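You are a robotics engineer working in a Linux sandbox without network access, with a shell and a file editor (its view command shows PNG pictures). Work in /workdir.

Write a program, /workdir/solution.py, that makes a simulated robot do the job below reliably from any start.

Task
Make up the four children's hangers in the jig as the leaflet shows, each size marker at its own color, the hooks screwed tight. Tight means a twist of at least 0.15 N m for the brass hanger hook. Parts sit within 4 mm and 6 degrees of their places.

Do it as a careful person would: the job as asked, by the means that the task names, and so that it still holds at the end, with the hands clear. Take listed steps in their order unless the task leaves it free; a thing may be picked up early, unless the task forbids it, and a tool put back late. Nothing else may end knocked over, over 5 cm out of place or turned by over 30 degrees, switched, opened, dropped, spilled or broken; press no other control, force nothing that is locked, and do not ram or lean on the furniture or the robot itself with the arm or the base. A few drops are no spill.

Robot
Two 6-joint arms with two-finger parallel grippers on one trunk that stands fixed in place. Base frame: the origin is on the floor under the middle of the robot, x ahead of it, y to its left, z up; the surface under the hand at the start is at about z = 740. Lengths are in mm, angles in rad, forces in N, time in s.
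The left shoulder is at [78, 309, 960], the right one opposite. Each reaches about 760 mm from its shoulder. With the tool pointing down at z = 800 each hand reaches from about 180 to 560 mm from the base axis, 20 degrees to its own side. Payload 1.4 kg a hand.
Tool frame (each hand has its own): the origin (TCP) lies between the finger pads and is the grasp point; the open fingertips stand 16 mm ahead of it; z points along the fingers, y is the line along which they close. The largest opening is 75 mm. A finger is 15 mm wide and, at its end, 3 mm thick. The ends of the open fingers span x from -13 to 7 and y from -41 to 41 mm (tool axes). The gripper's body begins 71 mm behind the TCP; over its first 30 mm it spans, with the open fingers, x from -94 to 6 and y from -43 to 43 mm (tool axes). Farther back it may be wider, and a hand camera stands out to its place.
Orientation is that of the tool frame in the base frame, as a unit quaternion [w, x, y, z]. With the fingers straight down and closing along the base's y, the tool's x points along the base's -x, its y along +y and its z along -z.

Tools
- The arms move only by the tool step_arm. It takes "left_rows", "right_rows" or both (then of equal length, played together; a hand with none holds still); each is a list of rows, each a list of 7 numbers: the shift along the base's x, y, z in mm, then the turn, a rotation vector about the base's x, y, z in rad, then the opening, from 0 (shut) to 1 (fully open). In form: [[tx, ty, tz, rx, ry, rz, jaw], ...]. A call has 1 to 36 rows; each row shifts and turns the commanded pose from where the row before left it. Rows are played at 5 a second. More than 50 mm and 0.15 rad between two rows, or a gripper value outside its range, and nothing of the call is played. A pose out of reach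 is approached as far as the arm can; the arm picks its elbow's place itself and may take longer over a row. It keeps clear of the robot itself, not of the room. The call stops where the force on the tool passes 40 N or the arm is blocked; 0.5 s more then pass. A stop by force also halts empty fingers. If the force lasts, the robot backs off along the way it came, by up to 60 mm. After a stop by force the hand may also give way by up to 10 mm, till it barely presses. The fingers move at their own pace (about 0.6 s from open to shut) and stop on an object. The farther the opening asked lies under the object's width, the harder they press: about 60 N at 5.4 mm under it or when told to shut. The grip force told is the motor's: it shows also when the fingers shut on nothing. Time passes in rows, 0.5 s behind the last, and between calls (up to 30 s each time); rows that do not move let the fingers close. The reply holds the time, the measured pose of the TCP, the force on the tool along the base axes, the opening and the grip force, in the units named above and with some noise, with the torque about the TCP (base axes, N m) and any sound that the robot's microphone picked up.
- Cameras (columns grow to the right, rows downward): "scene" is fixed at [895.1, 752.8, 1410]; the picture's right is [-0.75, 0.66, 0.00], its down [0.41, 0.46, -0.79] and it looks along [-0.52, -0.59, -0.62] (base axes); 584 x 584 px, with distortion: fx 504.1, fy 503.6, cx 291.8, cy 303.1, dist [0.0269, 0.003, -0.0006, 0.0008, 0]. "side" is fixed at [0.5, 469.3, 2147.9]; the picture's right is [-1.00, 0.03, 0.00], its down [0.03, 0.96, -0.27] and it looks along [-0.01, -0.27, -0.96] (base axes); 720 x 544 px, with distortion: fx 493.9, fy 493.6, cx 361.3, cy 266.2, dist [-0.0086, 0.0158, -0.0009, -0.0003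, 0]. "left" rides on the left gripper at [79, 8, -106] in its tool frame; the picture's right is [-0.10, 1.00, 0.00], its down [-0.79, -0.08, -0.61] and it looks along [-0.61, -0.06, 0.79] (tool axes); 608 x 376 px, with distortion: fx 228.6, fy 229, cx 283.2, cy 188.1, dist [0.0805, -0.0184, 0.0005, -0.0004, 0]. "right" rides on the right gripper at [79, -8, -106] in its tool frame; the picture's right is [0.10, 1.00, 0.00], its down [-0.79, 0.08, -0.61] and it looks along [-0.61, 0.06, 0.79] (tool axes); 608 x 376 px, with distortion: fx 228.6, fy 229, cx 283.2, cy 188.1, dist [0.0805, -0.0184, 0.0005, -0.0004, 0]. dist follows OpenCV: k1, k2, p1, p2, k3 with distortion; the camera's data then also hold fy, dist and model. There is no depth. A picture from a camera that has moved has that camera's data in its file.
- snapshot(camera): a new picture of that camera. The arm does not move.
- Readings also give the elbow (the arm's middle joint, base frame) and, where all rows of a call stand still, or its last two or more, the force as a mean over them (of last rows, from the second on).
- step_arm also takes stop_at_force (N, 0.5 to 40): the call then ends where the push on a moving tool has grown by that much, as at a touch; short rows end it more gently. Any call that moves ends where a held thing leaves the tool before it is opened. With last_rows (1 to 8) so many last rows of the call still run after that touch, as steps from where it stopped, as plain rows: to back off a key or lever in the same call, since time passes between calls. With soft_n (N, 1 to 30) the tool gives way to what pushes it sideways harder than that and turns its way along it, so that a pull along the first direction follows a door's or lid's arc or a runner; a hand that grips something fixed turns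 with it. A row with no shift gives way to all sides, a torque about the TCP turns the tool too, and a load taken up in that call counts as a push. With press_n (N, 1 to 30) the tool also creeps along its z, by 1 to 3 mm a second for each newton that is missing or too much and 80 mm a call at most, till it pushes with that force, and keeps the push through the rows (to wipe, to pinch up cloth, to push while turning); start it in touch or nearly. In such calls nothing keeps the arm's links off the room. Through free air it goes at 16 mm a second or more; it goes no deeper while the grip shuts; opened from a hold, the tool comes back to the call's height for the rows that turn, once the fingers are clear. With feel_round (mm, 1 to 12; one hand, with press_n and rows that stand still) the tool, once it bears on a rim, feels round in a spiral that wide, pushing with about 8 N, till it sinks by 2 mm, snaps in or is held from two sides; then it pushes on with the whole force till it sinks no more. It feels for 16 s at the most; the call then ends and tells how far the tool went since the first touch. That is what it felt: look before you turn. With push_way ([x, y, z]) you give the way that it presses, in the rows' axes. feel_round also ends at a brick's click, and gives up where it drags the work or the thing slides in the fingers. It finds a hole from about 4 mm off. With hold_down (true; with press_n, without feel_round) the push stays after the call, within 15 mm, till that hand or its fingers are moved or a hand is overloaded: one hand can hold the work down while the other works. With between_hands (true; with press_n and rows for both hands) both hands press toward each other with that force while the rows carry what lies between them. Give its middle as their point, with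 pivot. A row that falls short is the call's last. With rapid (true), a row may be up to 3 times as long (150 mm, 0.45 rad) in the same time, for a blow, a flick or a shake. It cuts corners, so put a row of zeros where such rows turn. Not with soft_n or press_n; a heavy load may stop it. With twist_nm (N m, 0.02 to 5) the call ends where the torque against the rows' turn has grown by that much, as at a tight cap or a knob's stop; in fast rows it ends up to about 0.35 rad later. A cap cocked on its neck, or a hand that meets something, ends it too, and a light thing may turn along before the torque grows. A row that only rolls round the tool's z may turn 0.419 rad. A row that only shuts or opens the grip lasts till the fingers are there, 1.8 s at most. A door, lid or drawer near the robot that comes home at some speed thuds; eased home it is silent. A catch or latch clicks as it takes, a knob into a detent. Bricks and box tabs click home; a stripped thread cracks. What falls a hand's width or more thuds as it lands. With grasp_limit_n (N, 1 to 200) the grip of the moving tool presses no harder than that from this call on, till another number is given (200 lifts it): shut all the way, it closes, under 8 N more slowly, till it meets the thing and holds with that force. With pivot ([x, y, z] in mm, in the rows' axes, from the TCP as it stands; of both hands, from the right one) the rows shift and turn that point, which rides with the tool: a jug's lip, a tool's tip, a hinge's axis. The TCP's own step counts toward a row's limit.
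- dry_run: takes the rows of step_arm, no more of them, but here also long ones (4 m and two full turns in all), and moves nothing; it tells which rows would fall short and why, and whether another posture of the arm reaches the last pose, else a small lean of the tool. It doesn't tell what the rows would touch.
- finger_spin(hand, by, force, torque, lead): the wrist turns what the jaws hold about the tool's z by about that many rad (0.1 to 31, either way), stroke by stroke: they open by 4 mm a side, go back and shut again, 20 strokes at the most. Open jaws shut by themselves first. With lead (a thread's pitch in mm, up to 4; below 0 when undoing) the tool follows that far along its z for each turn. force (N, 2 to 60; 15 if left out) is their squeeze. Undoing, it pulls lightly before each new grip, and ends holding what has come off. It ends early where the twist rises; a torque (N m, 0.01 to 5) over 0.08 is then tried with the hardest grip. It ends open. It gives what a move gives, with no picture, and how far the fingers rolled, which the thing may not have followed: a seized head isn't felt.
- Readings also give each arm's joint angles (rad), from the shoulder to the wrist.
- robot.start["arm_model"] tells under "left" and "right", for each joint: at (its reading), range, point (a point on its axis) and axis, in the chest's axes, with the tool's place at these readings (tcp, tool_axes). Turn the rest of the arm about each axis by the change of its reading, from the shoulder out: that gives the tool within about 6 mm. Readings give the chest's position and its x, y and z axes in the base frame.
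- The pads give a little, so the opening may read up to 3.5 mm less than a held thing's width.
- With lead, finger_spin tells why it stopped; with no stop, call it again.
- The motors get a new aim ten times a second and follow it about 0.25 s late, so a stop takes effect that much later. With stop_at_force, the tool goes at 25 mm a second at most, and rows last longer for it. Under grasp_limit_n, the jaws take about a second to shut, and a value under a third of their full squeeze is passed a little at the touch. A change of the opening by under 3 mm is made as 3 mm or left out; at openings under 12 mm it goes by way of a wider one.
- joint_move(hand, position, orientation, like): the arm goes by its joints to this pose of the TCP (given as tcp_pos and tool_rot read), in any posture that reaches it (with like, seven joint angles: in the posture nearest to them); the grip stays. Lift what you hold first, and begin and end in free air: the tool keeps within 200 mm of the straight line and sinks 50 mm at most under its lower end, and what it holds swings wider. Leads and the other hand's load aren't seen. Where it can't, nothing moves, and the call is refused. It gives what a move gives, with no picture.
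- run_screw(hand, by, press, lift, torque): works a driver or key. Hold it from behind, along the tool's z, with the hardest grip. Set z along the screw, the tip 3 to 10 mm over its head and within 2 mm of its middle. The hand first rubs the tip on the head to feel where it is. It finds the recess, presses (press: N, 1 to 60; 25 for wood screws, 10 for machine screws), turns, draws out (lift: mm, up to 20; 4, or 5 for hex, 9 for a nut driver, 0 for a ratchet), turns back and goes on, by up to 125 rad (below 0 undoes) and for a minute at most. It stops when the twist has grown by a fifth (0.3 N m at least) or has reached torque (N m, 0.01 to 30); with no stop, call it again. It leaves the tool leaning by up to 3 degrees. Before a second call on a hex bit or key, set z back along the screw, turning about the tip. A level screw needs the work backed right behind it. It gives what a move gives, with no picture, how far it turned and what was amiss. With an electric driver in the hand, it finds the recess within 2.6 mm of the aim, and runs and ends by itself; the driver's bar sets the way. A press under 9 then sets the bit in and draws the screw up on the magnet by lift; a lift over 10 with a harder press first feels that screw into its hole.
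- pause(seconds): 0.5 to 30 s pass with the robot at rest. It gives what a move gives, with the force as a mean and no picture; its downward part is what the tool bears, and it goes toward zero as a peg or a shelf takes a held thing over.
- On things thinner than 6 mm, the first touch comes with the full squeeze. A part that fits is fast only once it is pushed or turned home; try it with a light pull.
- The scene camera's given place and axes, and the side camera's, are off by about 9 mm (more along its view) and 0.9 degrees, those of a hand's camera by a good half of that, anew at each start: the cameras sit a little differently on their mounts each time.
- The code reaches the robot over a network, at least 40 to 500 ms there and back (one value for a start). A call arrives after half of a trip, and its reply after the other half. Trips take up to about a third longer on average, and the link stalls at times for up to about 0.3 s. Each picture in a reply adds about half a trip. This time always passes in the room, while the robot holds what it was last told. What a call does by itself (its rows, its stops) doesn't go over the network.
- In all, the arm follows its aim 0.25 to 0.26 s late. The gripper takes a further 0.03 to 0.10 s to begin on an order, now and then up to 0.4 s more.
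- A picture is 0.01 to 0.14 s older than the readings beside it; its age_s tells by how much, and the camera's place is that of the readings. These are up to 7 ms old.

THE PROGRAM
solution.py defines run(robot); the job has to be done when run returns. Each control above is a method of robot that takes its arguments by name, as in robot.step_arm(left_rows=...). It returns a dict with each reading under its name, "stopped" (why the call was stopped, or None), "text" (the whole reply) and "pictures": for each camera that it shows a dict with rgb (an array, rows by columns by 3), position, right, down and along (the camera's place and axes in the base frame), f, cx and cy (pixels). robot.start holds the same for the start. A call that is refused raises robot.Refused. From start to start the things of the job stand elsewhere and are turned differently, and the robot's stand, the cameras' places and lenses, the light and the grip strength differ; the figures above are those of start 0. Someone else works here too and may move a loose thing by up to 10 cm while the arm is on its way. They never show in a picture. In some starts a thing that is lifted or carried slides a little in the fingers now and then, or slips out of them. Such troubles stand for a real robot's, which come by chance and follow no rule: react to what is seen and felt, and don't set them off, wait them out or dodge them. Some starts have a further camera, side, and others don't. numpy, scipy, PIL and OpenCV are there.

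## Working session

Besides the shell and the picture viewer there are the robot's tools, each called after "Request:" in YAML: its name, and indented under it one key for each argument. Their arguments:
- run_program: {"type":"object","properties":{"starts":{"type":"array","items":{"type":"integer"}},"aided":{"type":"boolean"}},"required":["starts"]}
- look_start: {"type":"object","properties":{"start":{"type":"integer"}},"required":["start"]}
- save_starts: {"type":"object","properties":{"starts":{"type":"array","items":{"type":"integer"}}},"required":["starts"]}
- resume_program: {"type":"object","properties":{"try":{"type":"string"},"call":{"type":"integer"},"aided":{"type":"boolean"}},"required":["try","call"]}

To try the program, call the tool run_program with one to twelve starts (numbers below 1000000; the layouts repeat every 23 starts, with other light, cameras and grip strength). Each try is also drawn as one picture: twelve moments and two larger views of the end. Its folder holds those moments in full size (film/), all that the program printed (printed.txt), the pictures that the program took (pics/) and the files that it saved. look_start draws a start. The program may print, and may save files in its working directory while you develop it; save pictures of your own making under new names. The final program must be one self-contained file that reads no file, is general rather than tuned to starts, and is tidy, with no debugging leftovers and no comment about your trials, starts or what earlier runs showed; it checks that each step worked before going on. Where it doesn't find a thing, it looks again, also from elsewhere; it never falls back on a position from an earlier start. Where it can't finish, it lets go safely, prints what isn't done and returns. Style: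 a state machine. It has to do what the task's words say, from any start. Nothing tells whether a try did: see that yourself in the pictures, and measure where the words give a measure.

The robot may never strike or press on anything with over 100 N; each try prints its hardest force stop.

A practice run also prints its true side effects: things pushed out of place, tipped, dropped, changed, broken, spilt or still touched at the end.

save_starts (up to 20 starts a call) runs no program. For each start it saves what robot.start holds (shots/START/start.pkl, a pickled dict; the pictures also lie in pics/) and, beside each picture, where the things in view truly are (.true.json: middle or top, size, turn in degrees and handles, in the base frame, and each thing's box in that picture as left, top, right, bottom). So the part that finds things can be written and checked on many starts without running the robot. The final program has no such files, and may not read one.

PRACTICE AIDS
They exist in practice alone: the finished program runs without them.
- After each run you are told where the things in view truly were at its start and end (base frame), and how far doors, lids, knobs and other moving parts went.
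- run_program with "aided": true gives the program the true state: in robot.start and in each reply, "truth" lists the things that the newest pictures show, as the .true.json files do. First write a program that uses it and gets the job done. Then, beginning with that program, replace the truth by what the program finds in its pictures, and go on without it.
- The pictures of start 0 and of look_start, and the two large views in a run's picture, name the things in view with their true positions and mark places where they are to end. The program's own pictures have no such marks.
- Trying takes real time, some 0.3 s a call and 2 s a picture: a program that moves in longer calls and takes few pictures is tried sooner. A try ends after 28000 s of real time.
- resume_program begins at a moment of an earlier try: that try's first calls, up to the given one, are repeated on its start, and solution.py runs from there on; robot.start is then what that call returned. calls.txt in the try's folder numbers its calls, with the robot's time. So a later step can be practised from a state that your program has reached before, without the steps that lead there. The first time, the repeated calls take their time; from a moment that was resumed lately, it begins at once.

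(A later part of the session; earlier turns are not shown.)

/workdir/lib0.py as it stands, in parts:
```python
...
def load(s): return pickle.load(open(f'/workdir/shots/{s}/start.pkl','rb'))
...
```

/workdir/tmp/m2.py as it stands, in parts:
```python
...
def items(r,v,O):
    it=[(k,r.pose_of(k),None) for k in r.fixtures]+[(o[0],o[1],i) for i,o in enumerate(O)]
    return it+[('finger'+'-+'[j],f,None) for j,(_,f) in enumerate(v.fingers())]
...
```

View /workdir/tmp/v4.png

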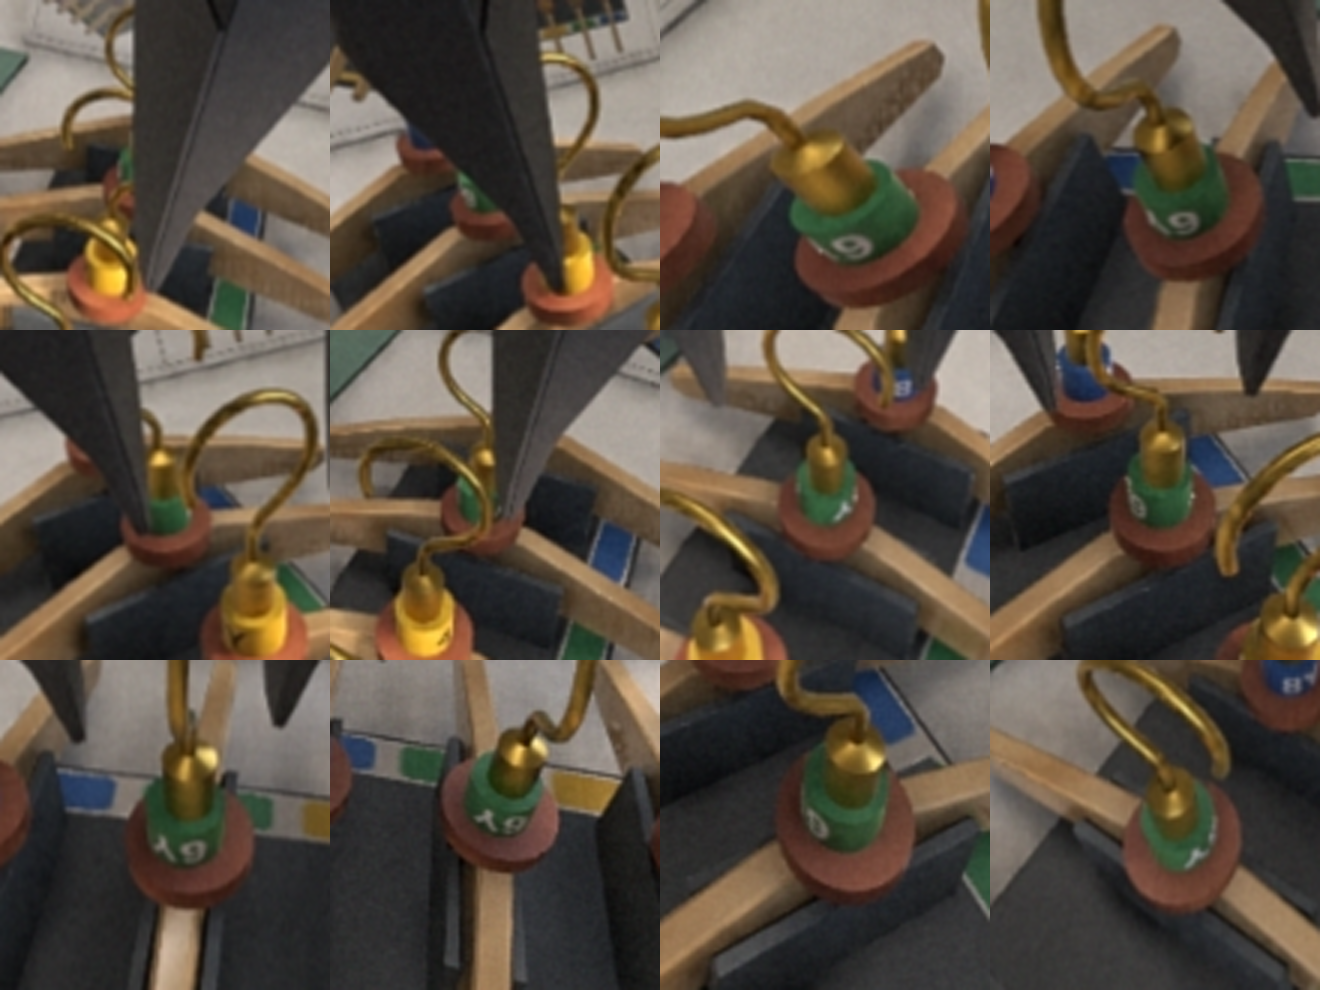

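```bash
cd /workdir && cat src/i_grips.py
```

```text
# ======================================================================================
# Ways to take hold of a part, and places to bring it to
# ======================================================================================

SQUEEZE = {"body": 50.0, "hook": 55.0, "ring": 45.0, **dict.fromkeys(COLOURS, 35.0)}
# A hook is tight after whole turns and this much more; started so far short, it ends in line with its body.
TIGHTENING = 22 * DEG
HOOK_ON_ITS_SIDE = np.array([EZ, EX, EY]).T


class Grip:
    """The tool's pose in a part's frame, the opening to come with, and the width that the fingers will meet.

    A firm grip keeps the part as it was taken; one that is not firm is made with the fingertips on the ground."""

    def __init__(self, local, opening, width, cost, firm=True):
        self.local, self.hold = local, inverse(local)
        self.opening, self.width, self.cost, self.firm = opening, width, cost, firm


def pad_at(point, axes, depth):
    """The tool's pose with this point between its pads, so far behind the fingertips."""
    return pose(point - axes @ (-0.5, 0, FINGERTIP - depth), axes)


def way_in(tool):
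    """The direction, as upright as can be, along which open fingers pass what is between them."""
    return unit(EZ - tool[2, 1] * tool[:3, 1])


def face_grips():
    """A body by its faces, below the stud."""
    for flip, pitch, aside in itertools.product((0, math.pi), (0, 8, 16, 24, 32, 38), (0, 12)):
        local = pad_at(level(flip) * -aside + EZ * (BODY_TOP - 6), tool_axes(flip, pitch * DEG), 5.5)
        yield Grip(local, 28.0, BODY_WIDTH, pitch / 8 + aside / 6)


def shoulder_grips():
    """A body that lies flat, across one shoulder."""
    for face, side, flip, pitch in itertools.product((1, -1), (1, -1), (0, math.pi), (0, 15, 30)):
        along = unit((side, 0, -0.36))
        axes = np.array([along, np.cross(EY * face, along), EY * face]).T @ tool_axes(flip, pitch * DEG)
        yield Grip(pad_at(np.array([side * 52, 0, 34.0]), axes, 3.5), 44.0, 28.0, pitch / 10)


def wing_grips():
    """A body by the faces of a wing, beyond the jig's walls."""
    for side, x, flip, pitch in itertools.product((1, -1), (68, 80, 92, 104, 116), (0, math.pi), (-20, -10, 0, 10, 20, 30, 38)):
        spot = np.array([side * x, 0.0, 57 - 0.4 * x])
        yield Grip(pad_at(spot, tool_axes(flip, pitch * DEG), 5.5), 30.0, BODY_WIDTH, abs(pitch) / 10 + x / 20)


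def rim_grips(shape, pitches=(0, 10, 20, 28, 35)):
    """A disc from above, across its rim, with the fingertips near the lower face."""
    radius, half = shape.high[0], shape.high[2]
    for yaw, pitch, raised in itertools.product(np.arange(0, 360, 15) * DEG, pitches, (0, 2)):
        local = pad_at(EZ * (min(0.0, 6.0 - half) + raised), tool_axes(yaw, pitch * DEG), 3.3 + 0.02 * pitch)
        for spare in (16, 9):
            yield Grip(local, 2 * radius + spare, 2 * radius, pitch / 10 + raised + (16 - spare) / 5)


def barrel_grips(shape):
    """A disc that lies on its rim; the more the tool leans along its axis, the better it can be stood up."""
    for face, yaw, pitch in itertools.product((0, math.pi), np.arange(0, 360, 15) * DEG, (54, 62, -54, -62, 76, -76, 90)):
        local = pad_at(np.zeros(3), turn(EX * face) @ tool_axes(yaw, pitch * DEG), 5)
        yield Grip(local, 2 * shape.high[0] + 12, 2 * shape.high[0], (abs(pitch) - 54) / 5)


def loop_grips(pitches):
    """A hook from its far end, with the top of the loop flat between the pads."""
    for flip, pitch in itertools.product((0, math.pi), pitches):
        yield Grip(pad_at(loop_point(math.pi / 2), tool_axes(flip, pitch * DEG), 14), 26.0, WIRE, pitch / 6)


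def nut_grips():
    """A hook that lies flat, by its nut."""
    for face, flip, pitch, lean in itertools.product((0, math.pi), (0, math.pi), range(-20, 41, 10), (0, -9, 9, -17, 17)):
        axes = turn(EZ * face) @ HOOK_ON_ITS_SIDE @ turn(EX * lean * DEG) @ tool_axes(flip, pitch * DEG)
        for depth, spare in itertools.product((5.5, 4, 2.7), (13, 8)):
            cost = abs(pitch) / 14 + abs(lean) / 8 + (5.5 - depth) / 2 + (13 - spare) / 5
            yield Grip(pad_at(EZ * NUT_HEIGHT / 2, axes, depth), 2 * NUT_RADIUS + spare, 2 * NUT_RADIUS, cost)


def wire_grips(frame, ground):
    """A hook that lies flat, by the wire of its loop."""
    for angle, flip, pitch in itertools.product(np.arange(-10, 220, 15) * DEG, (0, math.pi), (0, 15, 28, 36, 42)):
        point, ahead = apply(frame, [loop_point(angle), loop_point(angle + 0.1)])
        tool = pad_at(point, tool_axes(heading(ahead - point) + flip, pitch * DEG), 1)
        tool[2, 3] += ground(point) + 0.5 - lowest(hand_solids("left", tool, 0)[:2])
        if point[2] - ground(point) < 12:
            yield Grip(inverse(frame) @ tool, 19.0, WIRE, 8 + pitch / 14 + abs(angle - 3) / 2, firm=False)


def upright(part):
    return tilt_of(part.pose) < (6 if part.kind in DISCS else 20) * DEG


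def mounting_grips(kind):
    """Discs and hooks are held steeply: a leaning hand skids when it presses on the stud, and drags the hanger along."""
    return list(face_grips() if kind == "body" else loop_grips((8, 15)) if kind == "hook" else rim_grips(SHAPES[kind], (0, 10, 20)))


def offering_grips(kind):
    """Grips that leave a mounting grip free for the other hand."""
    return list(shoulder_grips() if kind == "body" else nut_grips() if kind == "hook" else [])


def carrying_grips(world, part):
    if part.kind in DISCS:
        return list(rim_grips(part.shape) if tilt_of(part.pose) < 50 * DEG else barrel_grips(part.shape))
    if part.kind == "hook":
        return list(loop_grips((0, 8, 15, 22, 30, 36))) + list(nut_grips()) + list(wire_grips(part.pose, world.ground))
    return offering_grips(part.kind)


def strain(arm, tool):
    """A cost for a pose that is awkward for the arm; infinite where it is out of reach."""
    joints = backward(arm.hand, tool)
    if joint_room(joints) < arm.margin or arm.room(tool) < arm.margin:
        return np.inf
    return 0.35 * abs(joints[5]) + 0.1 / (arm.room(tool) + 0.02)


def cheapest(options, extra):
    """Of (cost, option) pairs, the option whose cost plus extra(option) is the least; None if all are infinite."""
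    best = np.inf, None
    for cost, option in sorted(options, key=lambda pair: pair[0]):
        if cost >= best[0]:
            break
        best = min(best, (cost + extra(option), option), key=lambda pair: pair[0])
    return best[1]


def crowding(arm, tool, opening, obstacles, width=None, heights=(0, 12, HOVER)):
    """A cost for how little room the hand has when it comes in to this pose."""
    poses = [shifted(tool, way_in(tool) * height) for height in heights]
    fingers = [] if width is None else hand_solids(arm.hand, tool, (opening + width) / 2)[:2]
    if arm.room(poses[-1]) < arm.margin or arm.world.headroom(hand_solids(arm.hand, tool, opening) + fingers) < 0.3:
        return np.inf
    free = gap(fingers, obstacles, 5.0) + 1
    for at in poses:
        free = gap(arm_solids(arm.hand, at, opening), obstacles, free) if free > 0.5 else free
    return 0.12 * (6.0 - free) ** 2 if free > 0.5 else np.inf


def can_slide(world, part, shift):
    """Whether a part can be slid so far over the ground, and stays well on the table."""
    obstacles, shares = world.solids([part]), np.linspace(0, 1, 8)
    rooms = [gap([(part.shape, shifted(part.pose, shift * share + EZ * 2))], obstacles, 1.0) for share in shares]
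    heights = world.ground(part.at + np.outer(shares, shift), part.shape.high[0] - 3)
    return min(rooms) >= max(-2.0, min(rooms[0], 0.5)) and (heights <= heights[0]).all() and part.at[0] + shift[0] > world.edge + 25


def is_covered(world, part, shift):
    """Whether a part, shifted so, lies under a hanger and would take that along if it were lifted."""
    bodies = [other.solid for other in world.standing() if other.kind == "body"]
    lifted = [(part.shape, shifted(part.pose, shift + EZ * height)) for height in range(8, 72, 8)]
    return part.kind != "body" and part.at[2] < TABLE + 60 and gap(lifted, bodies, 3.0) < 3


def ways_out(world, part):
    """Level shifts after which a part can be lifted, the shortest first."""
    if not is_covered(world, part, np.zeros(3)):
        return [np.zeros(3)]
    shifts = [level(angle * DEG) * length for length in (12, 25, 40, 60, 85) for angle in range(0, 360, 15)]
    return [shift for shift in shifts if not is_covered(world, part, shift) and can_slide(world, part, shift)]


def way_out(arm, part, grip, shifts):
    """The first of these shifts that the hand can make with the part, or None."""
    obstacles, tool = arm.world.solids([part]), shifted(part.pose @ grip.local, EZ * 2)
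    for shift in shifts:
        if not shift.any() or (crowding(arm, shifted(tool, shift), grip.width, obstacles) < np.inf and all(
                gap(arm_solids(arm.hand, shifted(tool, shift * share), grip.width), obstacles, 1.0) > 0.5 for share in (0.25, 0.5, 0.75))):
            return shift
    return None


def whims(part, count):
    """Chance costs that let other choices have their turn after a miss."""
    return np.random.default_rng(part.trials).random(count) * min(part.trials, 3)


def best_grip(arm, part, grips, usable=lambda grip: True, frame=None):
    """The cheapest grip that the arm can reach with room round the fingers, or None."""
    obstacles = arm.world.keep_out + arm.world.solids([part])
    frame, shifts = (part.pose, ways_out(arm.world, part)) if frame is None else (frame, [np.zeros(3)])

    def extra(grip):
        cost = crowding(arm, frame @ grip.local, grip.opening, obstacles, grip.width)
        return cost if cost < np.inf and way_out(arm, part, grip, shifts) is not None and usable(grip) else np.inf

    downward = [(grip, whim) for grip, whim in zip(grips, whims(part, len(grips))) if frame[2, :3] @ grip.local[:3, 2] < -0.6]
    return cheapest([(grip.cost + whim + strain(arm, frame @ grip.local), grip) for grip, whim in downward], extra)


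def slot_poses(world, slot):
    return [world.fixture("jig") @ flat_pose(SLOTS[slot], 0, JIG_PLATE, side * math.pi / 2) for side in (1, -1)]


def mounting_pose(arm, kind, hold, slot):
    """The tool's pose with a body seated in its slot, or another part just touching the stud; None if there is none."""
    world = arm.world
    obstacles = world.solids(world.stack(slot))
    if kind == "body":
        frames = slot_poses(world, slot)
        tips = lowest(hand_solids(arm.hand, frames[0] @ inverse(hold), BODY_WIDTH))
        frames = [shifted(frame, EZ * np.clip(TABLE + JIG_TOP + 2.5 - tips, 0, 15)) for frame in frames]
    else:
        yaws = np.array([0, math.pi]) + TIGHTENING if kind == "hook" else np.arange(0, 360, 15) * DEG
        frames = [world.stack(slot)[0].pose @ flat_pose(0, 0, STUD_TOP - SHAPES[kind].low[2], yaw) for yaw in yaws]

    def extra(tool):
        if kind == "hook":
            poses = [turned_about(tool, apply(tool, hold[:3, 3]), turn(-EZ * angle * DEG)) for angle in (0, 25, 50)]
            return max(strain(arm, at) + crowding(arm, at, 30.0, obstacles, heights=(0, 15)) for at in poses)
        return crowding(arm, tool, 2 * SHAPES[kind].high[1] + 12, obstacles, heights=(0, 50) if kind == "body" else (-28, 0, 30))

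    tools = [frame @ inverse(hold) for frame in frames]
    return cheapest([(strain(arm, tool), tool) for tool in tools], extra)


def free_spots(world, part, standing):
    """Level places between the arms where the part has room, the best first.

    The left hand has to be able to take a standing part there, the right hand one that lies."""
    small = part.kind in DISCS or part.kind == "hook" and standing
    spots = np.array([(x, y, TABLE) for x in np.arange(world.edge + 45, 540, 10) for y in np.arange(-200, 260, 10)])
    radius = 22.0 if small else 46.0
    ground = world.ground(spots[:, None] + radius * np.array([level(k * math.pi / 6) for k in range(12)]))
    spots[:, 2] = ground.max(1)
    things = np.vstack([apply(frame, shape.points) for shape, frame in world.solids([part])])
    room = cKDTree(things[things[:, 2] > world.ground(things, 1.0) + 1, :2]).query(spots[:, :2])[0] - radius
    reach = np.max([np.linalg.norm((spots - arm_base(hand))[:, :2], axis=1) for hand in HANDS], 0)
    costs = np.maximum(reach - 400, 0) / 25 + np.maximum(45 - room, 0) / 10 + np.maximum(world.edge + 90 - spots[:, 0], 0) / 25
    chosen = []
    for k in np.argsort(costs):
        if np.ptp(ground[k]) == 0 and spots[k, 2] < TABLE + JIG_PLATE and room[k] > 3 and len(chosen) < 12:
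            chosen += [spots[k]] if all(norm(spots[k] - other) > 30 for other in chosen) else []
    if not small:
        return [spot for spot in chosen if norm((spot - arm_base("right"))[:2]) < 520] or chosen
    left, grips = world.arms["left"], mounting_grips(part.kind)
    frames = [flat_pose(*spot - EZ * part.shape.low[2], left.bearing(spot)) for spot in chosen]
    return [spot for spot, frame in zip(chosen, frames) if best_grip(left, part, grips, frame=frame)] or chosen


def resting_axes(part, hold):
    """Costs and tool axes for putting a part down: upright, nearly so that it tips upright, or as it lay."""
    axis = tool_axes(0) @ hold[:3, 2]
    righting = turn_vector(turn_between(-axis if part.kind in DISCS and axis[2] < 0 else axis, EZ))
    if part.kind in DISCS:
        shortfalls = (0, 10, 18, 26) if norm(righting) > 36 * DEG else (0,)
    else:
        shortfalls = (0,) if part.kind == "hook" and norm(righting) < 50 * DEG else ()
    options = [(short / 4, turn(righting - unit(righting) * short * DEG) @ tool_axes(0)) for short in shortfalls]
    return options + [(20.0, part.pose[:3, :3] @ hold[:3, :3].T)]


def awkwardness(world, kind, frame):
    """A cost for a part that is put down turned so that it is hard to take up again."""
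    if kind == "body":
        return 6 * abs(frame[1, 0]) + max(0.0, world.edge + 120 - frame[0, 3]) / 10
    if 60 * DEG < tilt_of(frame) < 120 * DEG:
        return 3 * abs(frame[:3, 2] @ level(world.arms["right"].bearing(frame[:3, 3]) + math.pi / 2))
    return 3 * abs(frame[:3, 1] @ level(world.arms["left"].bearing(frame[:3, 3]))) if kind == "hook" else 0.0


def resting_pose(arm, part, hold, opening, spots):
    """The tool's pose for putting a part down at one of these spots, or None."""
    obstacles, options = arm.world.keep_out + arm.world.solids([part]), []
    for cost, axes in resting_axes(part, hold):
        frame = pose(rotation=axes) @ hold
        floor = min(lowest([(part.shape, frame)]) - 0.5, lowest(hand_solids(arm.hand, pose(rotation=axes), opening)[:2]))
        local = pose(-np.r_[apply(frame, part.shape.middle)[:2], floor], axes)
        for spot, rank in zip(spots, 0.5 * np.arange(len(spots)) + whims(part, len(spots))):
            for tool in (flat_pose(*spot, yaw) @ local for yaw in np.arange(0, 360, 20) * DEG):
                options.append((cost + rank + awkwardness(arm.world, part.kind, tool @ hold) + strain(arm, tool), tool))

    def extra(tool):
        if gap([(part.shape, tool @ hold)], obstacles, 4.0) < (0 if part.kind == "body" else 4):
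            return np.inf
        return crowding(arm, shifted(tool, EZ), opening, obstacles)

    return cheapest(options, extra)


def rack_pose(arm):
    """The tool's pose for putting a held body back into the rack, or None."""
    world = arm.world
    frames = [world.fixture("rack") @ flat_pose(0, y, PLATE + 1, flip) for y in RACK_SLOTS for flip in (0, math.pi)]
    tools = [frame @ inverse(arm.hold) for frame in frames if gap([(SHAPES["body"], frame)], world.solids(["rack"])) > 8]
    return cheapest([(strain(arm, tool), tool) for tool in tools], lambda tool: crowding(arm, tool, 25.0, world.solids()))


def meeting(giver, taker, kind, hold, slot):
    """Where the giver holds a part out, and the grip with which the taker then takes it; None if they cannot."""
    world, random, best = giver.world, np.random.default_rng(0), (-np.inf, None)
    own = hand_solids(giver.hand, inverse(hold), 45.0)
    grips = [grip for grip in mounting_grips(kind) if grip.cost < 2.1 and gap(own, hand_solids(taker.hand, grip.local, grip.opening)) > 8]
    grips = [grip for grip in grips if mounting_pose(taker, kind, grip.hold, slot) is not None]
    for _ in range(2500 * bool(grips)):
        place = random.uniform((world.edge + 70, -70, 830), (460, 70, 960))
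        tool = pose(place, tool_axes(*random.uniform((-1.3, -0.8, -0.8), (2.8, 1.2, 0.8))))
        grip = grips[random.integers(len(grips))]
        other = tool @ hold @ grip.local
        rooms = [joint_room(backward(arm.hand, at)) for arm, at in ((giver, tool), (taker, other), (taker, other @ pose(-EZ * HOVER)))]
        merit = min(0.45, *rooms) - tool[2, 3] / 700 - 0.25 * max(tool[2, 2], other[2, 2])
        if min(rooms) > 0.2 and merit > best[0]:
            giving, taking = arm_solids(giver.hand, tool, 45.0), arm_solids(taker.hand, other, grip.opening)
            solids = giving + taking + [(SHAPES[kind], tool @ hold)]
            if min(world.headroom(solids), gap(solids, world.solids(), 25.0)) >= 25 and gap(giving, taking) > 8:
                best = merit, (tool, grip)
    return best[1]
```

```bash
cd /workdir && sed -n '1,28p;50,78p;100,129p;152,400p' src/j_skills.py
```

```text
# ======================================================================================
# Looking closely, picking up, passing on and putting down
# ======================================================================================

AS_TAKEN = np.array([1.5, 0.3, 0.5, 0.7 * DEG, 1.5 * DEG, 0.7 * DEG])
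SHIFTED = np.array([2.5, 1.0, 1.5, 2 * DEG, 1.5 * DEG, 4 * DEG])
SLID = np.array([5, 0.5, 5, 3 * DEG, 12 * DEG, 3 * DEG])


def look_round(arm, point, distance=210.0, sides=(-40, 40)):
    """Views of a point from several sides. One that shows no fixture to align it with is tried again from farther off."""
    views = {}
    arm.make_way(point)
    for side in sorted(sides, key=lambda s: abs(wrap(arm.bearing(point) + s * DEG - heading(-arm.tool[:3, 0])))):
        for farther in (0, 100):
            tool = arm.vantage(point, distance + farther, arm.bearing(point) + side * DEG, 8 * DEG)
            if tool is not None and arm.route(tool) is not None:
                arm.travel(tool)
                view = arm.observe()
                views.setdefault(side, view)
                if max(view.seen.values(), default=0) > 0.38:
                    views[side] = view
                    break
    return list(views.values())


def look_at_load(arm):
    """Measure how the held part sits in the fingers, allowing for its having slid. Gives the view."""
    view = arm.observe()
    view.mask_gripper(2, load=False)
    shape, frame, axes = arm.held.shape, view.tool @ arm.hold, view.tool[:3, :3]
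    guesses = (AS_TAKEN, WIDE_SPANS[2:]), (SHIFTED, WIDE_SPANS[1:]), (SLID, WIDE_SPANS)
    fits = [fit(shape, frame, [view], spread, (), spans, axes) for spread, spans in guesses]
    if (fits[0][1] or 0) < 0.5:
        starts = [turned_about(frame, view.tool[:3, 3], turn(axes[:, 1] * angle * DEG)) for angle in (-12, 12, -25, 25)]
        starts += [shifted(frame, axes @ shift) for shift in ((6, 0, 0), (-6, 0, 0), (4, 0, 5), (-4, 0, 5))]
        fits += [fit(shape, start, [view], SLID, (), WIDE_SPANS, axes) for start in starts]
    trace("  load", arm.held.kind, arm.opening, [(round(q or 0, 2), show_in(view.tool, frame, f)) for f, q in fits[:3]], len(fits))

    def merit(result):
        """A change that shows little, as a shift along the camera's sight or a nod does, has to fit the better."""
        depths = [np.linalg.norm(apply(at, shape.core) - view.eye, axis=1) for at in (frame, result[0])]
        nod = abs(difference(frame, result[0])[3:] @ axes[:, 1]) / DEG
        return (result[1] or 0) + 0.08 * (result is fits[0]) - 0.045 * min(6.0, np.abs(depths[1] - depths[0]).mean() + nod / 4)

    trace("   merits", [merit(result) for result in fits])
    frame, agreed = max(fits, key=merit)
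    if (agreed or 0) < 0.3:
        raise Setback("the %s does not sit in the fingers as it should" % arm.held.kind)
    arm.hold = inverse(view.tool) @ frame
    view.load = shape, arm.hold
    view.mask_gripper(3)
    return view


def pick(arm, part, grip):
    tool = part.pose @ grip.local
    trace("pick", arm.hand, part.kind, part.at, round(tilt_of(part.pose) / DEG), round(grip.cost, 1), tool[:3, 2], grip.opening)
    arm.make_way(part.at)
    arm.jaws(grip.opening)
    arm.travel(shifted(tool, way_in(tool) * HOVER))
    look_again(arm, part)
    shift = way_out(arm, part, grip, ways_out(arm.world, part))
    if shift is None:
        raise Setback("the %s is caught under a hanger" % part.kind)
    descend(arm, part.pose @ grip.local, 18.0)
    if not grip.firm:
        arm.push(-EZ * 6.0, 3.0, rest=1)
    grasp(arm, part, grip, part.pose)
    if shift.any():
        arm.push(EZ * 2)
        arm.line(shifted(arm.aim, shift), 5.0, rest=1)
        part.put(shifted(part.pose, shift))
    back_off(arm, HOVER if grip.firm else 2 * HOVER)
    if grip.firm:
        look_at_load(arm)


def let_go(arm, anchor, slot=None, spare=14.0):
    part, frame, arm.held = arm.held, arm.tool @ arm.hold, None
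    part.put(frame, anchor)
    part.slot = slot
    arm.jaws(arm.opening + spare)


        tool = shifted(tool, EZ * (lowest([(part.shape, frame)]) - lowest([(part.shape, tool @ arm.hold)])))
    descend(arm, tool if firm else shifted(tool, EZ * 2), 8.0, 15.0)
    let_go(arm, "mat")
    part.put(at_rest(world, part.kind, part.pose))
    back_off(arm)


def put_down_anyhow(arm):
    """Lower the held part onto whatever is under it; afterwards it has to be looked for."""
    for _ in range(12):
        room = arm.clearance(arm.aim, arm.world.solids(), enough=40.0)
        if room > 2 and arm.room(shifted(arm.aim, -EZ * room)) > 0.02:
            arm.push(-EZ * room, 8.0)
    arm.lose_load()


def either_arm(first):
    return sorted(first.world.arms.values(), key=lambda arm: arm is not first)


def carry(part, preferred):
    """Bring a part to a free spot with one arm or the other. Tells whether there was a way."""
    world = preferred.world
    spots = free_spots(world, part, upright(part))[:5]
    for arm in either_arm(preferred):
        grip = best_grip(arm, part, carrying_grips(world, part), lambda g: resting_pose(arm, part, g.hold, g.opening, spots) is not None)
        if grip:
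            arm.make_way(spots[0])
            pick(arm, part, grip)
            set_down(arm, grip.firm)
            return True
    return False


def other_hand_error(view, arm):
    """The small shift from where the arm's fingers are believed to be to where this view shows them."""
    fingers = Group([(FINGERS[side], pose(EY * side * arm.opening / 2)) for side in (-1, 1)])
    frame, agreed = fit(fingers, arm.tool, [view], np.array([4, 4, 4] + [0.5 * DEG] * 3), [], (8, 5, 3, 2, 2))
    trace("  other hand", agreed, frame[:3, 3] - arm.tool[:3, 3])
    return (frame[:3, 3] - arm.tool[:3, 3]) * ((agreed or 0) > 0.4)


def hand_over(giver, taker, tool, grip):
    """Pass the held part from hand to hand, and measure from the side how the taker has it."""
    part = giver.held
    trace("hand over", tool[:3, 3], tool[:3, 2], (tool @ giver.hold @ grip.local)[:3, 2])
    giver.make_way(tool[:3, 3])
    giver.travel(tool)
    taker.jaws(grip.opening)
    before = giver.tool @ giver.hold @ grip.local @ pose(-EZ * 28)
    taker.travel(before)
    taker.settle(before, 1.0)
    view = look_at_load(giver)
    frame = shifted(giver.tool @ giver.hold, -other_hand_error(view, taker))
    taker.line(frame @ grip.local, 6.0)
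    taker.settle(frame @ grip.local, 1.0, 2)
    grasp(taker, part, grip, frame)
    giver.held = None
    giver.jaws(giver.opening + 22)
    giver.line(giver.aim @ pose(-EZ * 35), 10.0)
    giver.jaws(WIDEST)
    view = giver.observe()
    fingers = shifted(taker.tool, other_hand_error(view, taker))
    screens = hand_solids(taker.hand, fingers, taker.opening)
    frame, agreed = fit(part.shape, fingers @ taker.hold, [view], SLID / 2, screens, WIDE_SPANS[1:], fingers[:3, :3])
    trace("  from the side", agreed, show_in(fingers, fingers @ taker.hold, frame))
    if (agreed or 0) > 0.4:
        along_pads = difference(np.eye(4), inverse(fingers) @ frame @ inverse(taker.hold)) * (1, 0, 1, 0, 1, 0)
        taker.hold = nudge(np.eye(4), along_pads) @ taker.hold
    giver.park()


def rake(arm, part):
    """Draw a hook that lies beyond reach nearer, with the shut fingers in its loop. Tells whether there was a way."""
    world, base, options = arm.world, arm_base(arm.hand) * (1, 1, 0), []
    centre = apply(part.pose, EZ * LOOP_CENTRE) * (1, 1, 0)
    floor, gap_way = float(world.ground(centre)), unit(part.pose[:3, :3] @ (0.5, 0, -0.87))
    moves = list(itertools.product(range(-75, 76, 15), (30, 50, 75, 100, 130)))
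    for (swing, length), whim in zip(moves, whims(part, len(moves))):
        way = level(arm.bearing(centre) + math.pi + swing * DEG)
        track = centre + np.outer(np.linspace(0, length + 8, 12), way)
        gain = norm(centre - base) - norm(track[-1] - base)
        if (world.ground(track, 10) <= floor).all() and gain > 15:
            starts = ((centre + way * 7, 0.0), (centre + unit(base - centre) * 10, 1.5))
            for (start, risk), pitch, roll in itertools.product(starts, (25, 35, 43, 50, 56, 59), (0, 90, -90)):
                tool = pad_at(start, tool_axes(arm.bearing(centre), pitch * DEG) @ turn(EZ * roll * DEG), 0)
                tool[2, 3] += floor + 0.5 - lowest(hand_solids(arm.hand, tool, 0)[:2])
                cost = pitch / 10 - gain / 20 + 4 * max(0, way @ gap_way - 0.5) + risk + whim + strain(arm, tool)
                options.append((cost, (tool, 0.0, way * length)))
    return sweep_along(arm, part, options)


def shove(arm, part):
    """Push a disc that cannot be taken to where it has more room, best cradled by both fingertips. Tells whether there was a way."""
    world, radius, options = arm.world, part.shape.high[0], []
    things = np.vstack([apply(frame, shape.points) for shape, frame in world.solids([part])])
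    tree = cKDTree(things[things[:, 2] > world.ground(things, 1.0) + 1, :2])

    def drawback(point):
        return max(0.0, radius + 25 - tree.query(point[:2])[0]) + 0.1 * norm(point - (world.edge + 130, 0, point[2]))

    moves = list(itertools.product(np.arange(0, 360, 15) * DEG, (15, 30, 50, 80, 120)))
    stances = [(0, radius), (180, radius)] + [(yaw, 0.0) for yaw in range(0, 360, 45)]
    for (angle, length), whim in zip(moves, whims(part, len(moves))):
        gain, way = drawback(part.at) - drawback(part.at + level(angle) * length), level(angle)
        if gain > 3 and can_slide(world, part, way * length):
            for (yaw, opening), pitch in itertools.product(stances, (0, 15, 30, 42)):
                tool = pad_at(part.at - way * (radius + 8), tool_axes(angle + yaw * DEG, pitch * DEG), 0)
                tool[2, 3] += world.ground(tool[:3, 3], 4.0) + 4.0 - lowest(hand_solids(arm.hand, tool, opening)[:2])
                cost = pitch / 20 - gain / 4 + length / 40 + 3 * (opening == 0) + whim + strain(arm, tool)
                options.append((cost, (tool, opening, way * (length + 7))))
    return sweep_along(arm, part, options)


def sweep_along(arm, part, options):
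    """Make the cheapest of these strokes over the ground for which there is room. Tells whether there was one."""
    obstacles = arm.world.keep_out + arm.world.solids([part])

    def extra(option):
        tool, opening, stroke = option
        cost = crowding(arm, tool, opening, obstacles)
        on_the_way = (crowding(arm, shifted(tool, stroke * k / 4), opening, obstacles, heights=(0,)) for k in (1, 2, 3, 4))
        return cost if cost == np.inf else max(cost, *on_the_way)

    best = cheapest(options, extra)
    if best is None:
        return False
    tool, opening, stroke = best
    trace("sweep", part.kind, tool[:3, 3], tool[:3, 2], stroke)
    arm.make_way(part.at)
    arm.jaws(opening)
    arm.travel(shifted(tool, EZ * 30))
    arm.settle(shifted(tool, EZ * 30), 1.0)
    before = part.at
    look_again(arm, part)
    tool = shifted(tool, (part.at - before) * (1, 1, 0))
    arm.line(shifted(tool, EZ * 8))
    arm.settle(shifted(tool, EZ * 8), 0.8)
    arm.line(shifted(tool, -EZ * 2.5), 4.0, rest=1)
    arm.line(shifted(tool, stroke - EZ * 2.5), 6.0, rest=1)
    arm.line(shifted(tool, stroke - unit(stroke) * 6 + EZ * 15), 10.0)
    back_off(arm, 25.0)
    part.put(shifted(part.pose, stroke - unit(stroke) * 7))
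    return True
```

```bash
cd /workdir && sed -n '1,/^def start_hook/p' src/l_mount.py | sed '/^def seat_body/,/^def [a-r]/{/^def /!d}' ; sed -n '/^class Part/,/^class World/p' src/g_world.py; cat dev.py
```

```text
# ======================================================================================
# Putting a hanger together
# ======================================================================================

# Heights of the parts' origins over the body's foot when they are home.
SEATS = {"body": 0.0, "ring": BODY_TOP + 4.2, **dict.fromkeys(COLOURS, BODY_TOP + 16.7), "hook": BODY_TOP + 24.8}
HOPS = [(0, 0)] + [tuple(level(angle * DEG)[:2] * radius) for radius, angles in (
    (2.0, (180, 0, 240, 300, 60, 120)), (3.7, (180, 0, 210, 330, 150, 30, 270, 90, 240, 300, 60, 120))) for angle in angles]
DRAG = 2.5  # so far a hanger may have been dragged before it is measured anew
TWIST = 0.27  # well over the 0.15 N m asked, as the reading is rough
IN_SLOT = np.array([4, 4, 2, 3 * DEG, 3 * DEG, 2 * DEG])
ROCKED = np.array([8, 8, 4, 5 * DEG, 5 * DEG, 2 * DEG])


def as_one(parts):
    """Parts as one shape, and its pose."""
    frame = parts[0].pose
    return Group([(part.shape, inverse(frame) @ part.pose) for part in parts]), frame


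def measure_hanger(world, slot, views, spread=IN_SLOT):
    """Move a hanger to where the views show it. Gives the share of its edges that agree."""
    parts, screens = world.stack(slot), world.solids(world.stack(slot))
    shape, before = as_one(parts)
    frame, agreed = best_fit(shape, before, views, spread, screens, (3, 2, 2))
    if agreed < 0.55 and len(views) > 1:
        starts = [nudge(before, np.r_[2 * rock, 0, 0, 0, rock * DEG, 0]) for rock in (-12, -8, -4, 4, 8, 12)]
        rocked = max((best_fit(shape, start, views, ROCKED, screens, (3, 2, 2)) for start in starts), key=lambda result: result[1])
        frame, agreed = rocked if rocked[1] > agreed + 0.15 else (frame, agreed)
    if agreed > 0.35:
        for part in parts:
            part.put(frame @ inverse(before) @ part.pose)
    trace("  hanger", slot, agreed, "moved", apply(frame, EZ * STUD_TOP) - apply(before, EZ * STUD_TOP), "off", slot_error(world, slot) / [1, 1, 1, DEG, DEG, DEG])
    return agreed


def confirms_hanger(world, slot, view):
    """Whether a close view shows the hanger, and the discs on it, where they are believed to be."""
    parts, screens = world.stack(slot), world.solids(world.stack(slot))
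    shape, before = as_one(parts)
    frame, agreed = fit(shape, before, [view], IN_SLOT / 8, screens, (3, 2, 2))
    for part in parts if (agreed or 0) > 0.35 else []:
        part.put(frame @ inverse(before) @ part.pose)
    on_top = fit(*as_one(parts[1:3]), [view], IN_SLOT / 8, screens, (2, 2))[1] if parts[1:] else None
    trace("  close", slot, agreed, on_top)
    return (agreed or 0) > 0.3 and (on_top is None or on_top > 0.3)


def is_askew(world, slot, length, angle):
    error = slot_error(world, slot)
    return norm(error[:3]) > length or norm(error[3:]) > angle * DEG


def slot_error(world, slot):
    """How the hanger is off its place, at the height of the stud's tip."""
    body = world.stack(slot)[0].pose
    place = max(slot_poses(world, slot), key=lambda frame: frame[:3, 0] @ body[:3, 0])
    return difference(place @ pose(EZ * STUD_TOP), body @ pose(EZ * STUD_TOP))


def look_at_hanger(arm, slot, sides=(-55, 0, 55)):
    return look_round(arm, apply(slot_poses(arm.world, slot)[0], EZ * 70), 185.0, sides)


def hold_over(arm, slot, height, doubtful=False):
    """Bring the held part over its place and measure it there. Gives the pose at which it is to meet that place.

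    When in doubt, or when things do not show where they should, the jig and the hanger are measured anew first."""
    world, kind = arm.world, arm.held.kind

    def base():
        return world.fixture("jig") if kind == "body" else world.stack(slot)[0].pose

    for _ in range(3):
        if doubtful:
            back_off(arm, 25.0)
            find_again(arm, "jig")
            if kind != "body" and (measure_hanger(world, slot, look_at_hanger(arm, slot)) < 0.35 or is_askew(world, slot, 8.0, 5.0)):
                break
        planned = mounting_pose(arm, kind, arm.hold, slot)
        if planned is None:
            break
        local = inverse(base()) @ planned @ arm.hold
        arm.travel(shifted(planned, EZ * height))
        view = look_at_load(arm)
        doubtful = view.seen.get("jig", 1) < 0.25 if kind == "body" else not confirms_hanger(world, slot, view)
        tool = base() @ local @ inverse(arm.hold)
        if not doubtful and apart(tool, planned)[1] < 5 * DEG:
            return tool
    for part in world.stack(slot):
        part.done = False
    raise Setback("the %s cannot be brought to its place" % kind)


def hop_to(arm, tool, hop, height):
    """Stand still over a pose, off it by so much toward the camera and to the side."""
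    toward = unit(tool[:3, 0] * (1, 1, 0))
    above = shifted(tool, toward * hop[0] + np.cross(EZ, toward) * hop[1] + EZ * height)
    arm.line(above)
    arm.settle(above, 0.45)


def sink(arm, tool, depth):
    """Aim so far under the pose. Gives how far under it the hand has got."""
    arm.push(EZ * (tool[2, 3] - depth - arm.aim[2, 3]), 3.0, rest=1)
    return tool[2, 3] - arm.tool[2, 3]


def feel_down(arm, tool, depths):
    """Sink to these depths under a pose, one by one, until something bears the held part.

    Gives how far it has got, and how far it has skidded aside beyond the play of the hanger."""
    idle, start = arm.force[2], apply(arm.tool, arm.hold[:3, 3])
    for depth in depths:
        reached = sink(arm, tool, depth)
        trace("   feel", depth, reached, arm.force[2] - idle)
        if depth - reached > min(4.5, 0.8 * depth) or arm.force[2] - idle > 5.0:
            break
    return reached, max(0.0, norm((apply(arm.tool, arm.hold[:3, 3]) - start)[:2]) - 2.0)


def lower_into_slot(arm, tool):
    near = shifted(tool, EZ * 4)
    arm.line(near, 5.0)
    arm.settle(near, 0.5, 3)
    depth = sink(arm, tool, 2.0)
    trace("  seated", arm.tool[:3, 3] - tool[:3, 3], arm.force)
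    return depth


def seat_body(arm, slot):
def thread_disc(arm, slot):
def lifts_hanger(arm, slot):
    """Raise the held hook a little and see whether the hanger's discs come along, as they do once the thread has taken."""
    before = arm.look()
    arm.push(EZ * (arm.tool[2, 3] + 11.0 - arm.aim[2, 3]), 4.0, rest=1)
    after = arm.look()
    arm.rig.refresh([before, after])
    before.mask_gripper(3)
    marks = before.visible(*as_one(arm.world.stack(slot)[1:]))
    if len(marks) < 12:
        return False
    points = np.vstack([marks.at + marks.out * offset for offset in (-2.5, -1.2, 1.2, 2.5)])
    colours = before.sample(before.smooth, before.project(points))

    def mismatch(pixels):
        shifts = itertools.product((-2, -1, 0, 1, 2), repeat=2)
        return min(np.abs(after.sample(after.smooth, pixels + shift) - colours).mean() for shift in shifts)

    trace("  lift test", after.tool[2, 3] - before.tool[2, 3], mismatch(before.project(points)), mismatch(after.project(points)))
    return mismatch(before.project(points)) < 0.85 * mismatch(after.project(points))


def start_hook(arm, slot):
class Part:
    """A thing of the job. Its pose is kept against a fixture, so that it moves with what is learnt of that."""

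    def __init__(self, kind, rig, anchor, frame, grade):
        self.kind, self.shape, self.rig = kind, SHAPES[kind], rig
        self.grade, self.slot, self.trials = grade, None, 0
        self.done, self.twist = False, 0.0
        self.put(frame, anchor)

    def put(self, frame, anchor=None):
        self.anchor = anchor or self.anchor
        self.local = inverse(self.rig.pose_of(self.anchor)) @ frame

    @property
    def pose(self):
        return self.rig.pose_of(self.anchor) @ self.local

    @property
    def at(self):
        return apply(self.pose, self.shape.middle)

    @property
    def solid(self):
        return self.shape, self.pose


class World:
import sys,os,time,types; sys.path[:0]=['/workdir']
from lib0 import *
_src=''.join(open(f).read() for f in sorted(glob.glob(os.environ.get('SRC','/workdir/src')+'/*.py'))+['/workdir/exp/rec.py'])
open('/workdir/tmp/all.py','w').write(_src)
exec(compile(_src,'/workdir/tmp/all.py','exec'))
def trace(*a): print(' '.join(map(fmt,a))[:260])
def draw(p,px,fx=2,g=.8,col=(0,0,255)):
    im=cv2.resize((255*(p.rgb[:,:,::-1]/255.)**g).astype(np.uint8),None,fx=fx,fy=fx,interpolation=cv2.INTER_CUBIC)
    for u in px: cv2.circle(im,tuple(np.round(((u+.5)*fx-.5)*16).astype(int)),12,col,-1,shift=4)
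    return im
def rundir(run): return sorted(glob.glob(f'/workdir/runs/{run}*'),key=len)[0]
_logs={}
def log(run):
    if run not in _logs: _logs[run]={e['n'] if e['call']!='start' else 0:e for e in pickle.load(open(rundir(run)+'/log.pkl','rb'))}
    return _logs[run]
def reading(run,n):
    L=log(run)
    while n not in L or 'left_opening' not in L[n]: n-=1
    return L[n]
def view(run,n,load=None):
    e=log(run)[n]; h=e['kw']['camera']; d=dict(e['pictures'][h])
    F=sorted(glob.glob(rundir(run)+'/pics/*.png'),key=lambda f:int(os.path.basename(f).split('_')[0])); S=snaps(run); f=F[S.index(n)-len(S)]
    assert norm(np.array(json.load(open(f[:-3]+'json'))['position'])-d['position'])<.2
    d['rgb']=cv2.imread(f)[:,:,::-1].copy(); v=View(d,h,reading(run,n)[h+'_opening'],load); v.n=n; return v
def snaps(run,a=0,b=1e9): return [n for n,e in log(run).items() if e['call']=='snapshot' and a<=n<=b]
class Dummy:
    class Refused(Exception): pass
def job_at(run,n,name='*'):
    f=max((f for f in glob.glob(rundir(run)+f'/st/*_{name}.pkl') if int(os.path.basename(f)[:4])<=n),key=lambda f:(os.path.basename(f)[:4],os.path.getmtime(f)))
    r=Dummy(); r.start=reading(run,int(os.path.basename(f)[:4])); j=Job(r); restore(j,f); return j
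def overlay(v,solids,screens=(),fx=2): return draw(v,np.vstack([np.zeros((0,2))]+[v.project(v.visible(*s,screens).at) for s in solids]),fx)
def crop(im,v,p,r=70,fx=2):
    u=((v.project(np.array(p))+.5)*fx).astype(int); im=cv2.copyMakeBorder(im,*[r*fx]*4,0); return im[u[1]:u[1]+2*r*fx,u[0]:u[0]+2*r*fx]
def moves(run,name='',a=0,b=1e9,thr=10):
    "print places at which a thing is newly seen"
    known=[]
    for n in snaps(run):
        for t in log(run)[n].get('truth') or []:
            c=np.array(t['centre']); k=t['name']
            if name in k and not any(k==q and norm(c-p)<thr for q,p in known):
                known.append((k,c))
                if a<=n<=b: print(n,k[:22],c.round(),t.get('yaw'),t.get('tilt'))
```

```bash
cd /workdir && sed -n '/^def thread_disc/,/^def lifts/p;/^def measure_on_stud/,/^def str/p' src/l_mount.py; sed -n '/^def at_rest/,/^def /p;/^def take_stock/,$p' src/h_parts.py; sed -n '/^class World/,/def footprint/p' src/g_world.py | head -75; sed -n '/^class View/,/^def /p' src/d_pic.py | head -95
```

```text
def thread_disc(arm, slot):
    """Feel for the stud with the disc's hole, and slide the disc down it.

    The hanger is measured anew when the disc has stuck half way, which is beside the stud, or may have dragged it along."""
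    kind = arm.held.kind
    home = STUD_TOP + SHAPES[kind].high[2] - SEATS[kind]
    for again, hops in enumerate((HOPS[:7], HOPS)):
        tool, dragged = hold_over(arm, slot, 32.0, again), 0.0
        for hop in hops:
            hop_to(arm, tool, hop, 2.5)
            depth, skid = feel_down(arm, tool, (4.0, 7.0, 11.0, 16.0, home - 0.5))
            dragged += skid
            trace("  hop", np.array(hop), depth, arm.tool[:2, 3] - tool[:2, 3], arm.force, "skid", skid)
            if depth > home - 6.0:
                let_go(arm, "jig", slot, 12.0)
                return back_off(arm)
            sink(arm, tool, -4.0)
            if depth > 7.0 or dragged > DRAG:
                break
        sink(arm, tool, -15.0)
    raise Setback("the %s does not go onto the stud" % kind)


def lifts_hanger(arm, slot):
def measure_on_stud(world, part, views):
    """How far above its seat a ring, marker or hook is; None if the views do not show it on the stud."""
    body, best = world.stack(part.slot)[0].pose, (0.0, None)
    yaw = heading(body[:3, :3].T @ part.pose[:3, 0])
    yaws = yaw + np.arange(0, 360, 20) * DEG if part.kind == "hook" else [yaw]
    spread = np.array([0.8, 0.8, 3, 2 * DEG, 2 * DEG, 10 * DEG])
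    for angle, height in itertools.product(yaws, (0, 4)):
        frame, agreed = fit(part.shape, body @ flat_pose(0, 0, SEATS[part.kind] + height, angle), views, spread, world.solids([part]))
        best = max(best, (agreed or 0, frame), key=lambda result: result[0])
        if best[0] > 0.7:
            break
    trace("  on stud", part.kind, best[0], None if best[1] is None else (inverse(body) @ best[1])[:3, 3] - EZ * SEATS[part.kind])
    if best[0] < 0.35:
        return None
    local = inverse(body) @ best[1]
    part.put(body @ flat_pose(0, 0, local[2, 3], heading(local[:3, 0])))
    return local[2, 3] - SEATS[part.kind]


def straighten(arm, slot):
def at_rest(world, kind, frame):
    """A pose with what is known of how things rest: a body or a disc that is nearly square on the ground is so."""
    if kind == "body" and tilt_of(frame) < 6 * DEG and abs(frame[2, 3] - world.ground(frame[:3, 3])) < 5:
        return shifted(frame, EZ * (world.ground(frame[:3, 3]) - frame[2, 3]))
    if kind not in DISCS:
        return frame
    if frame[2, 2] < 0:
        frame = frame @ pose(rotation=turn(EX * math.pi))
    height = world.ground(frame[:3, 3]) + SHAPES[kind].high[2]
    if tilt_of(frame) < 9 * DEG and abs(frame[2, 3] - height) < 3.5:
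        return pose((*frame[:2, 3], height))
    return frame


def take_stock(world, views, kinds=tuple(COUNTS), near=None):
def take_stock(world, views, kinds=tuple(COUNTS), near=None):
    """Measure the loose parts in these views (near a point) anew, drop those that are gone, and seek missing ones of these kinds."""
    for kind, total in COUNTS.items():
        for part in world.loose(kind):
            showing = [view for view in views if view.shows_well(*part.solid)]
            if showing and (near is None or norm(part.at - near) < 90):
                grade, frame = Hunt(world, kind, showing, [part]).measure(part.pose)
                trace("  stock", kind, round(grade, 2), part.at, apply(frame, part.shape.middle) - part.at, round(tilt_of(frame) / DEG))
                if grade < PLAUSIBLE:
                    world.lose(part)
                else:
                    part.grade = grade
                    part.put(at_rest(world, kind, frame))
        own = [part for part in world.parts if part.kind == kind]
        missing = total - (world.sure_of(kind) if kind in kinds else len(own))
        for grade, frame in Hunt(world, kind, views).find(missing) if missing > 0 and views else []:
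            own.append(world.add(kind, home_of(kind), at_rest(world, kind, frame), grade))
            trace("  found", kind, round(grade, 2), own[-1].at, round(tilt_of(own[-1].pose) / DEG))
        for part in sorted(own, key=lambda part: -part.grade)[total:]:
            world.parts.remove(part)
class World:
    def __init__(self):
        self.rig = Rig()
        self.arms, self.white = {}, {}
        self.parts, self.patches = [], []
        self.keep_out = [(Shape([box(150, 900, -700, 900, 0, 125, None, 60)]), pose(EZ * TABLE))]
        self.edge = self.jig_home = self.last_loss = None
        self.fallen = False

    def fixture(self, name):
        return self.rig.pose_of(name)

    def add(self, kind, anchor, frame, grade=0.0):
        self.parts.append(Part(kind, self.rig, anchor, frame, grade))
        return self.parts[-1]

    def standing(self):
        """The parts that no hand holds."""
        held = [arm.held for arm in self.arms.values()]
        return [part for part in self.parts if part not in held]

    def loose(self, kind=None):
        return [part for part in self.standing() if part.slot is None and kind in (None, part.kind)]

    def mounted(self):
        return [part for part in self.standing() if part.slot is not None]

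    def stack(self, slot):
        """The parts of one hanger, from the body up."""
        return sorted([part for part in self.standing() if part.slot == slot], key=lambda part: part.at[2])

    def lose(self, part):
        self.parts.remove(part)
        if part.grade > SURE:
            self.last_loss = part.at

    def sure_of(self, kind):
        return sum(part.kind == kind and part.grade > SURE for part in self.parts)

    def footprint(self, name, spacing=10.0):
```

```bash
cd /workdir && grep -n "^class \|^def " src/d_pic.py src/h_parts.py src/b_shape.py| cut -c1-150; cat > tmp/v5.py <<'E'
import json,glob,os,numpy as np,cv2,sys
out=[]
for s in (152,145):
    d='runs/038_start%d/pics/'%s
    fs=sorted(glob.glob(d+'*_left.png'),key=lambda f:int(os.path.basename(f).split('_')[0]))
    print(len(fs))
im=cv2.imread('tmp/v3.png')
a=im[752:1010,0:400]; b=im[376+40:376+300,0:400]
cv2.imwrite('tmp/v5.png',cv2.resize(a,None,fx=3,fy=3,interpolation=cv2.INTER_CUBIC))
E
python3 tmp/v5.py; python3 - <<'E'
import pickle
L=pickle.load(open('/workdir/runs/031_start54/log.pkl','rb'))
for e in (L[0],[e for e in L if e.get('truth')][-3]):
    for t in e['truth']:
        if 'marker' in t['name']: print({k:v for k,v in t.items() if k not in('box',)})
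E
```

```text
src/d_pic.py:7:class Picture:
src/d_pic.py:146:def twist_about(point, axis):
src/d_pic.py:151:def twists_at(point, axes=np.eye(3)):
src/d_pic.py:156:def twist_slopes(marks, slopes):
src/d_pic.py:160:def agreement(errors, weights):
src/h_parts.py:14:def fit(shape, frame, views, spread, screens=(), spans=(3, 2.5, 2, 2), axes=np.eye(3)):
src/h_parts.py:36:def best_fit(shape, frame, views, spread, screens, spans):
src/h_parts.py:42:class Hunt:
src/h_parts.py:159:def home_of(kind):
src/h_parts.py:163:def at_rest(world, kind, frame):
src/h_parts.py:177:def take_stock(world, views, kinds=tuple(COUNTS), near=None):
src/b_shape.py:12:class Marks:
src/b_shape.py:56:class Piece:
src/b_shape.py:99:class Wire:
src/b_shape.py:121:def box(x0, x1, y0, y1, z0, z1, tint, spacing=4.0):
src/b_shape.py:125:def lathe(profile, tint, spacing=2.0, sides=24):
src/b_shape.py:130:def slab(outline, thickness, tint):
src/b_shape.py:135:class Shape:
src/b_shape.py:172:class Group:
src/b_shape.py:186:def gap(these, those, enough=15.0):
src/b_shape.py:198:def lowest(solids):
179
207
{'name': 'pink size marker', 'centre': [430.0, -106.0, 756.0], 'size': [21.0, 21.0, 16.0], 'yaw': 64.0, 'tilt': 0, 'foot_top_z': [748.0, 764.0]}
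{'name': 'yellow size marker', 'centre': [415.0, 55.0, 750.0], 'size': [21.0, 21.0, 16.0], 'yaw': -176.0, 'tilt': 90, 'foot_top_z': [736.0, 763.0]}
{'name': 'green size marker', 'centre': [479.0, -248.0, 750.0], 'size': [21.0, 21.0, 16.0], 'yaw': 16.0, 'tilt': 90, 'foot_top_z': [736.0, 763.0]}
{'name': 'blue size marker', 'centre': [434.0, -64.0, 756.0], 'size': [21.0, 21.0, 16.0], 'yaw': -81.0, 'tilt': 0, 'foot_top_z': [748.0, 764.0]}
{'name': 'pink size marker', 'centre': [313.0, 189.0, 835.0], 'size': [21.0, 21.0, 16.0], 'yaw': 32.0, 'tilt': 0, 'foot_top_z': [827.0, 843.0]}
{'name': 'yellow size marker', 'centre': [377.0, 202.0, 835.0], 'size': [21.0, 21.0, 16.0], 'yaw': 125.0, 'tilt': 0, 'foot_top_z': [827.0, 843.0]}
{'name': 'green size marker', 'centre': [443.0, 212.0, 835.0], 'size': [21.0, 21.0, 16.0], 'yaw': -8.0, 'tilt': 180, 'foot_top_z': [827.0, 843.0]}
{'name': 'blue size marker', 'centre': [508.0, 222.0, 835.0], 'size': [21.0, 21.0, 16.0], 'yaw': -134.0, 'tilt': 0, 'foot_top_z': [827.0, 843.0]}
```

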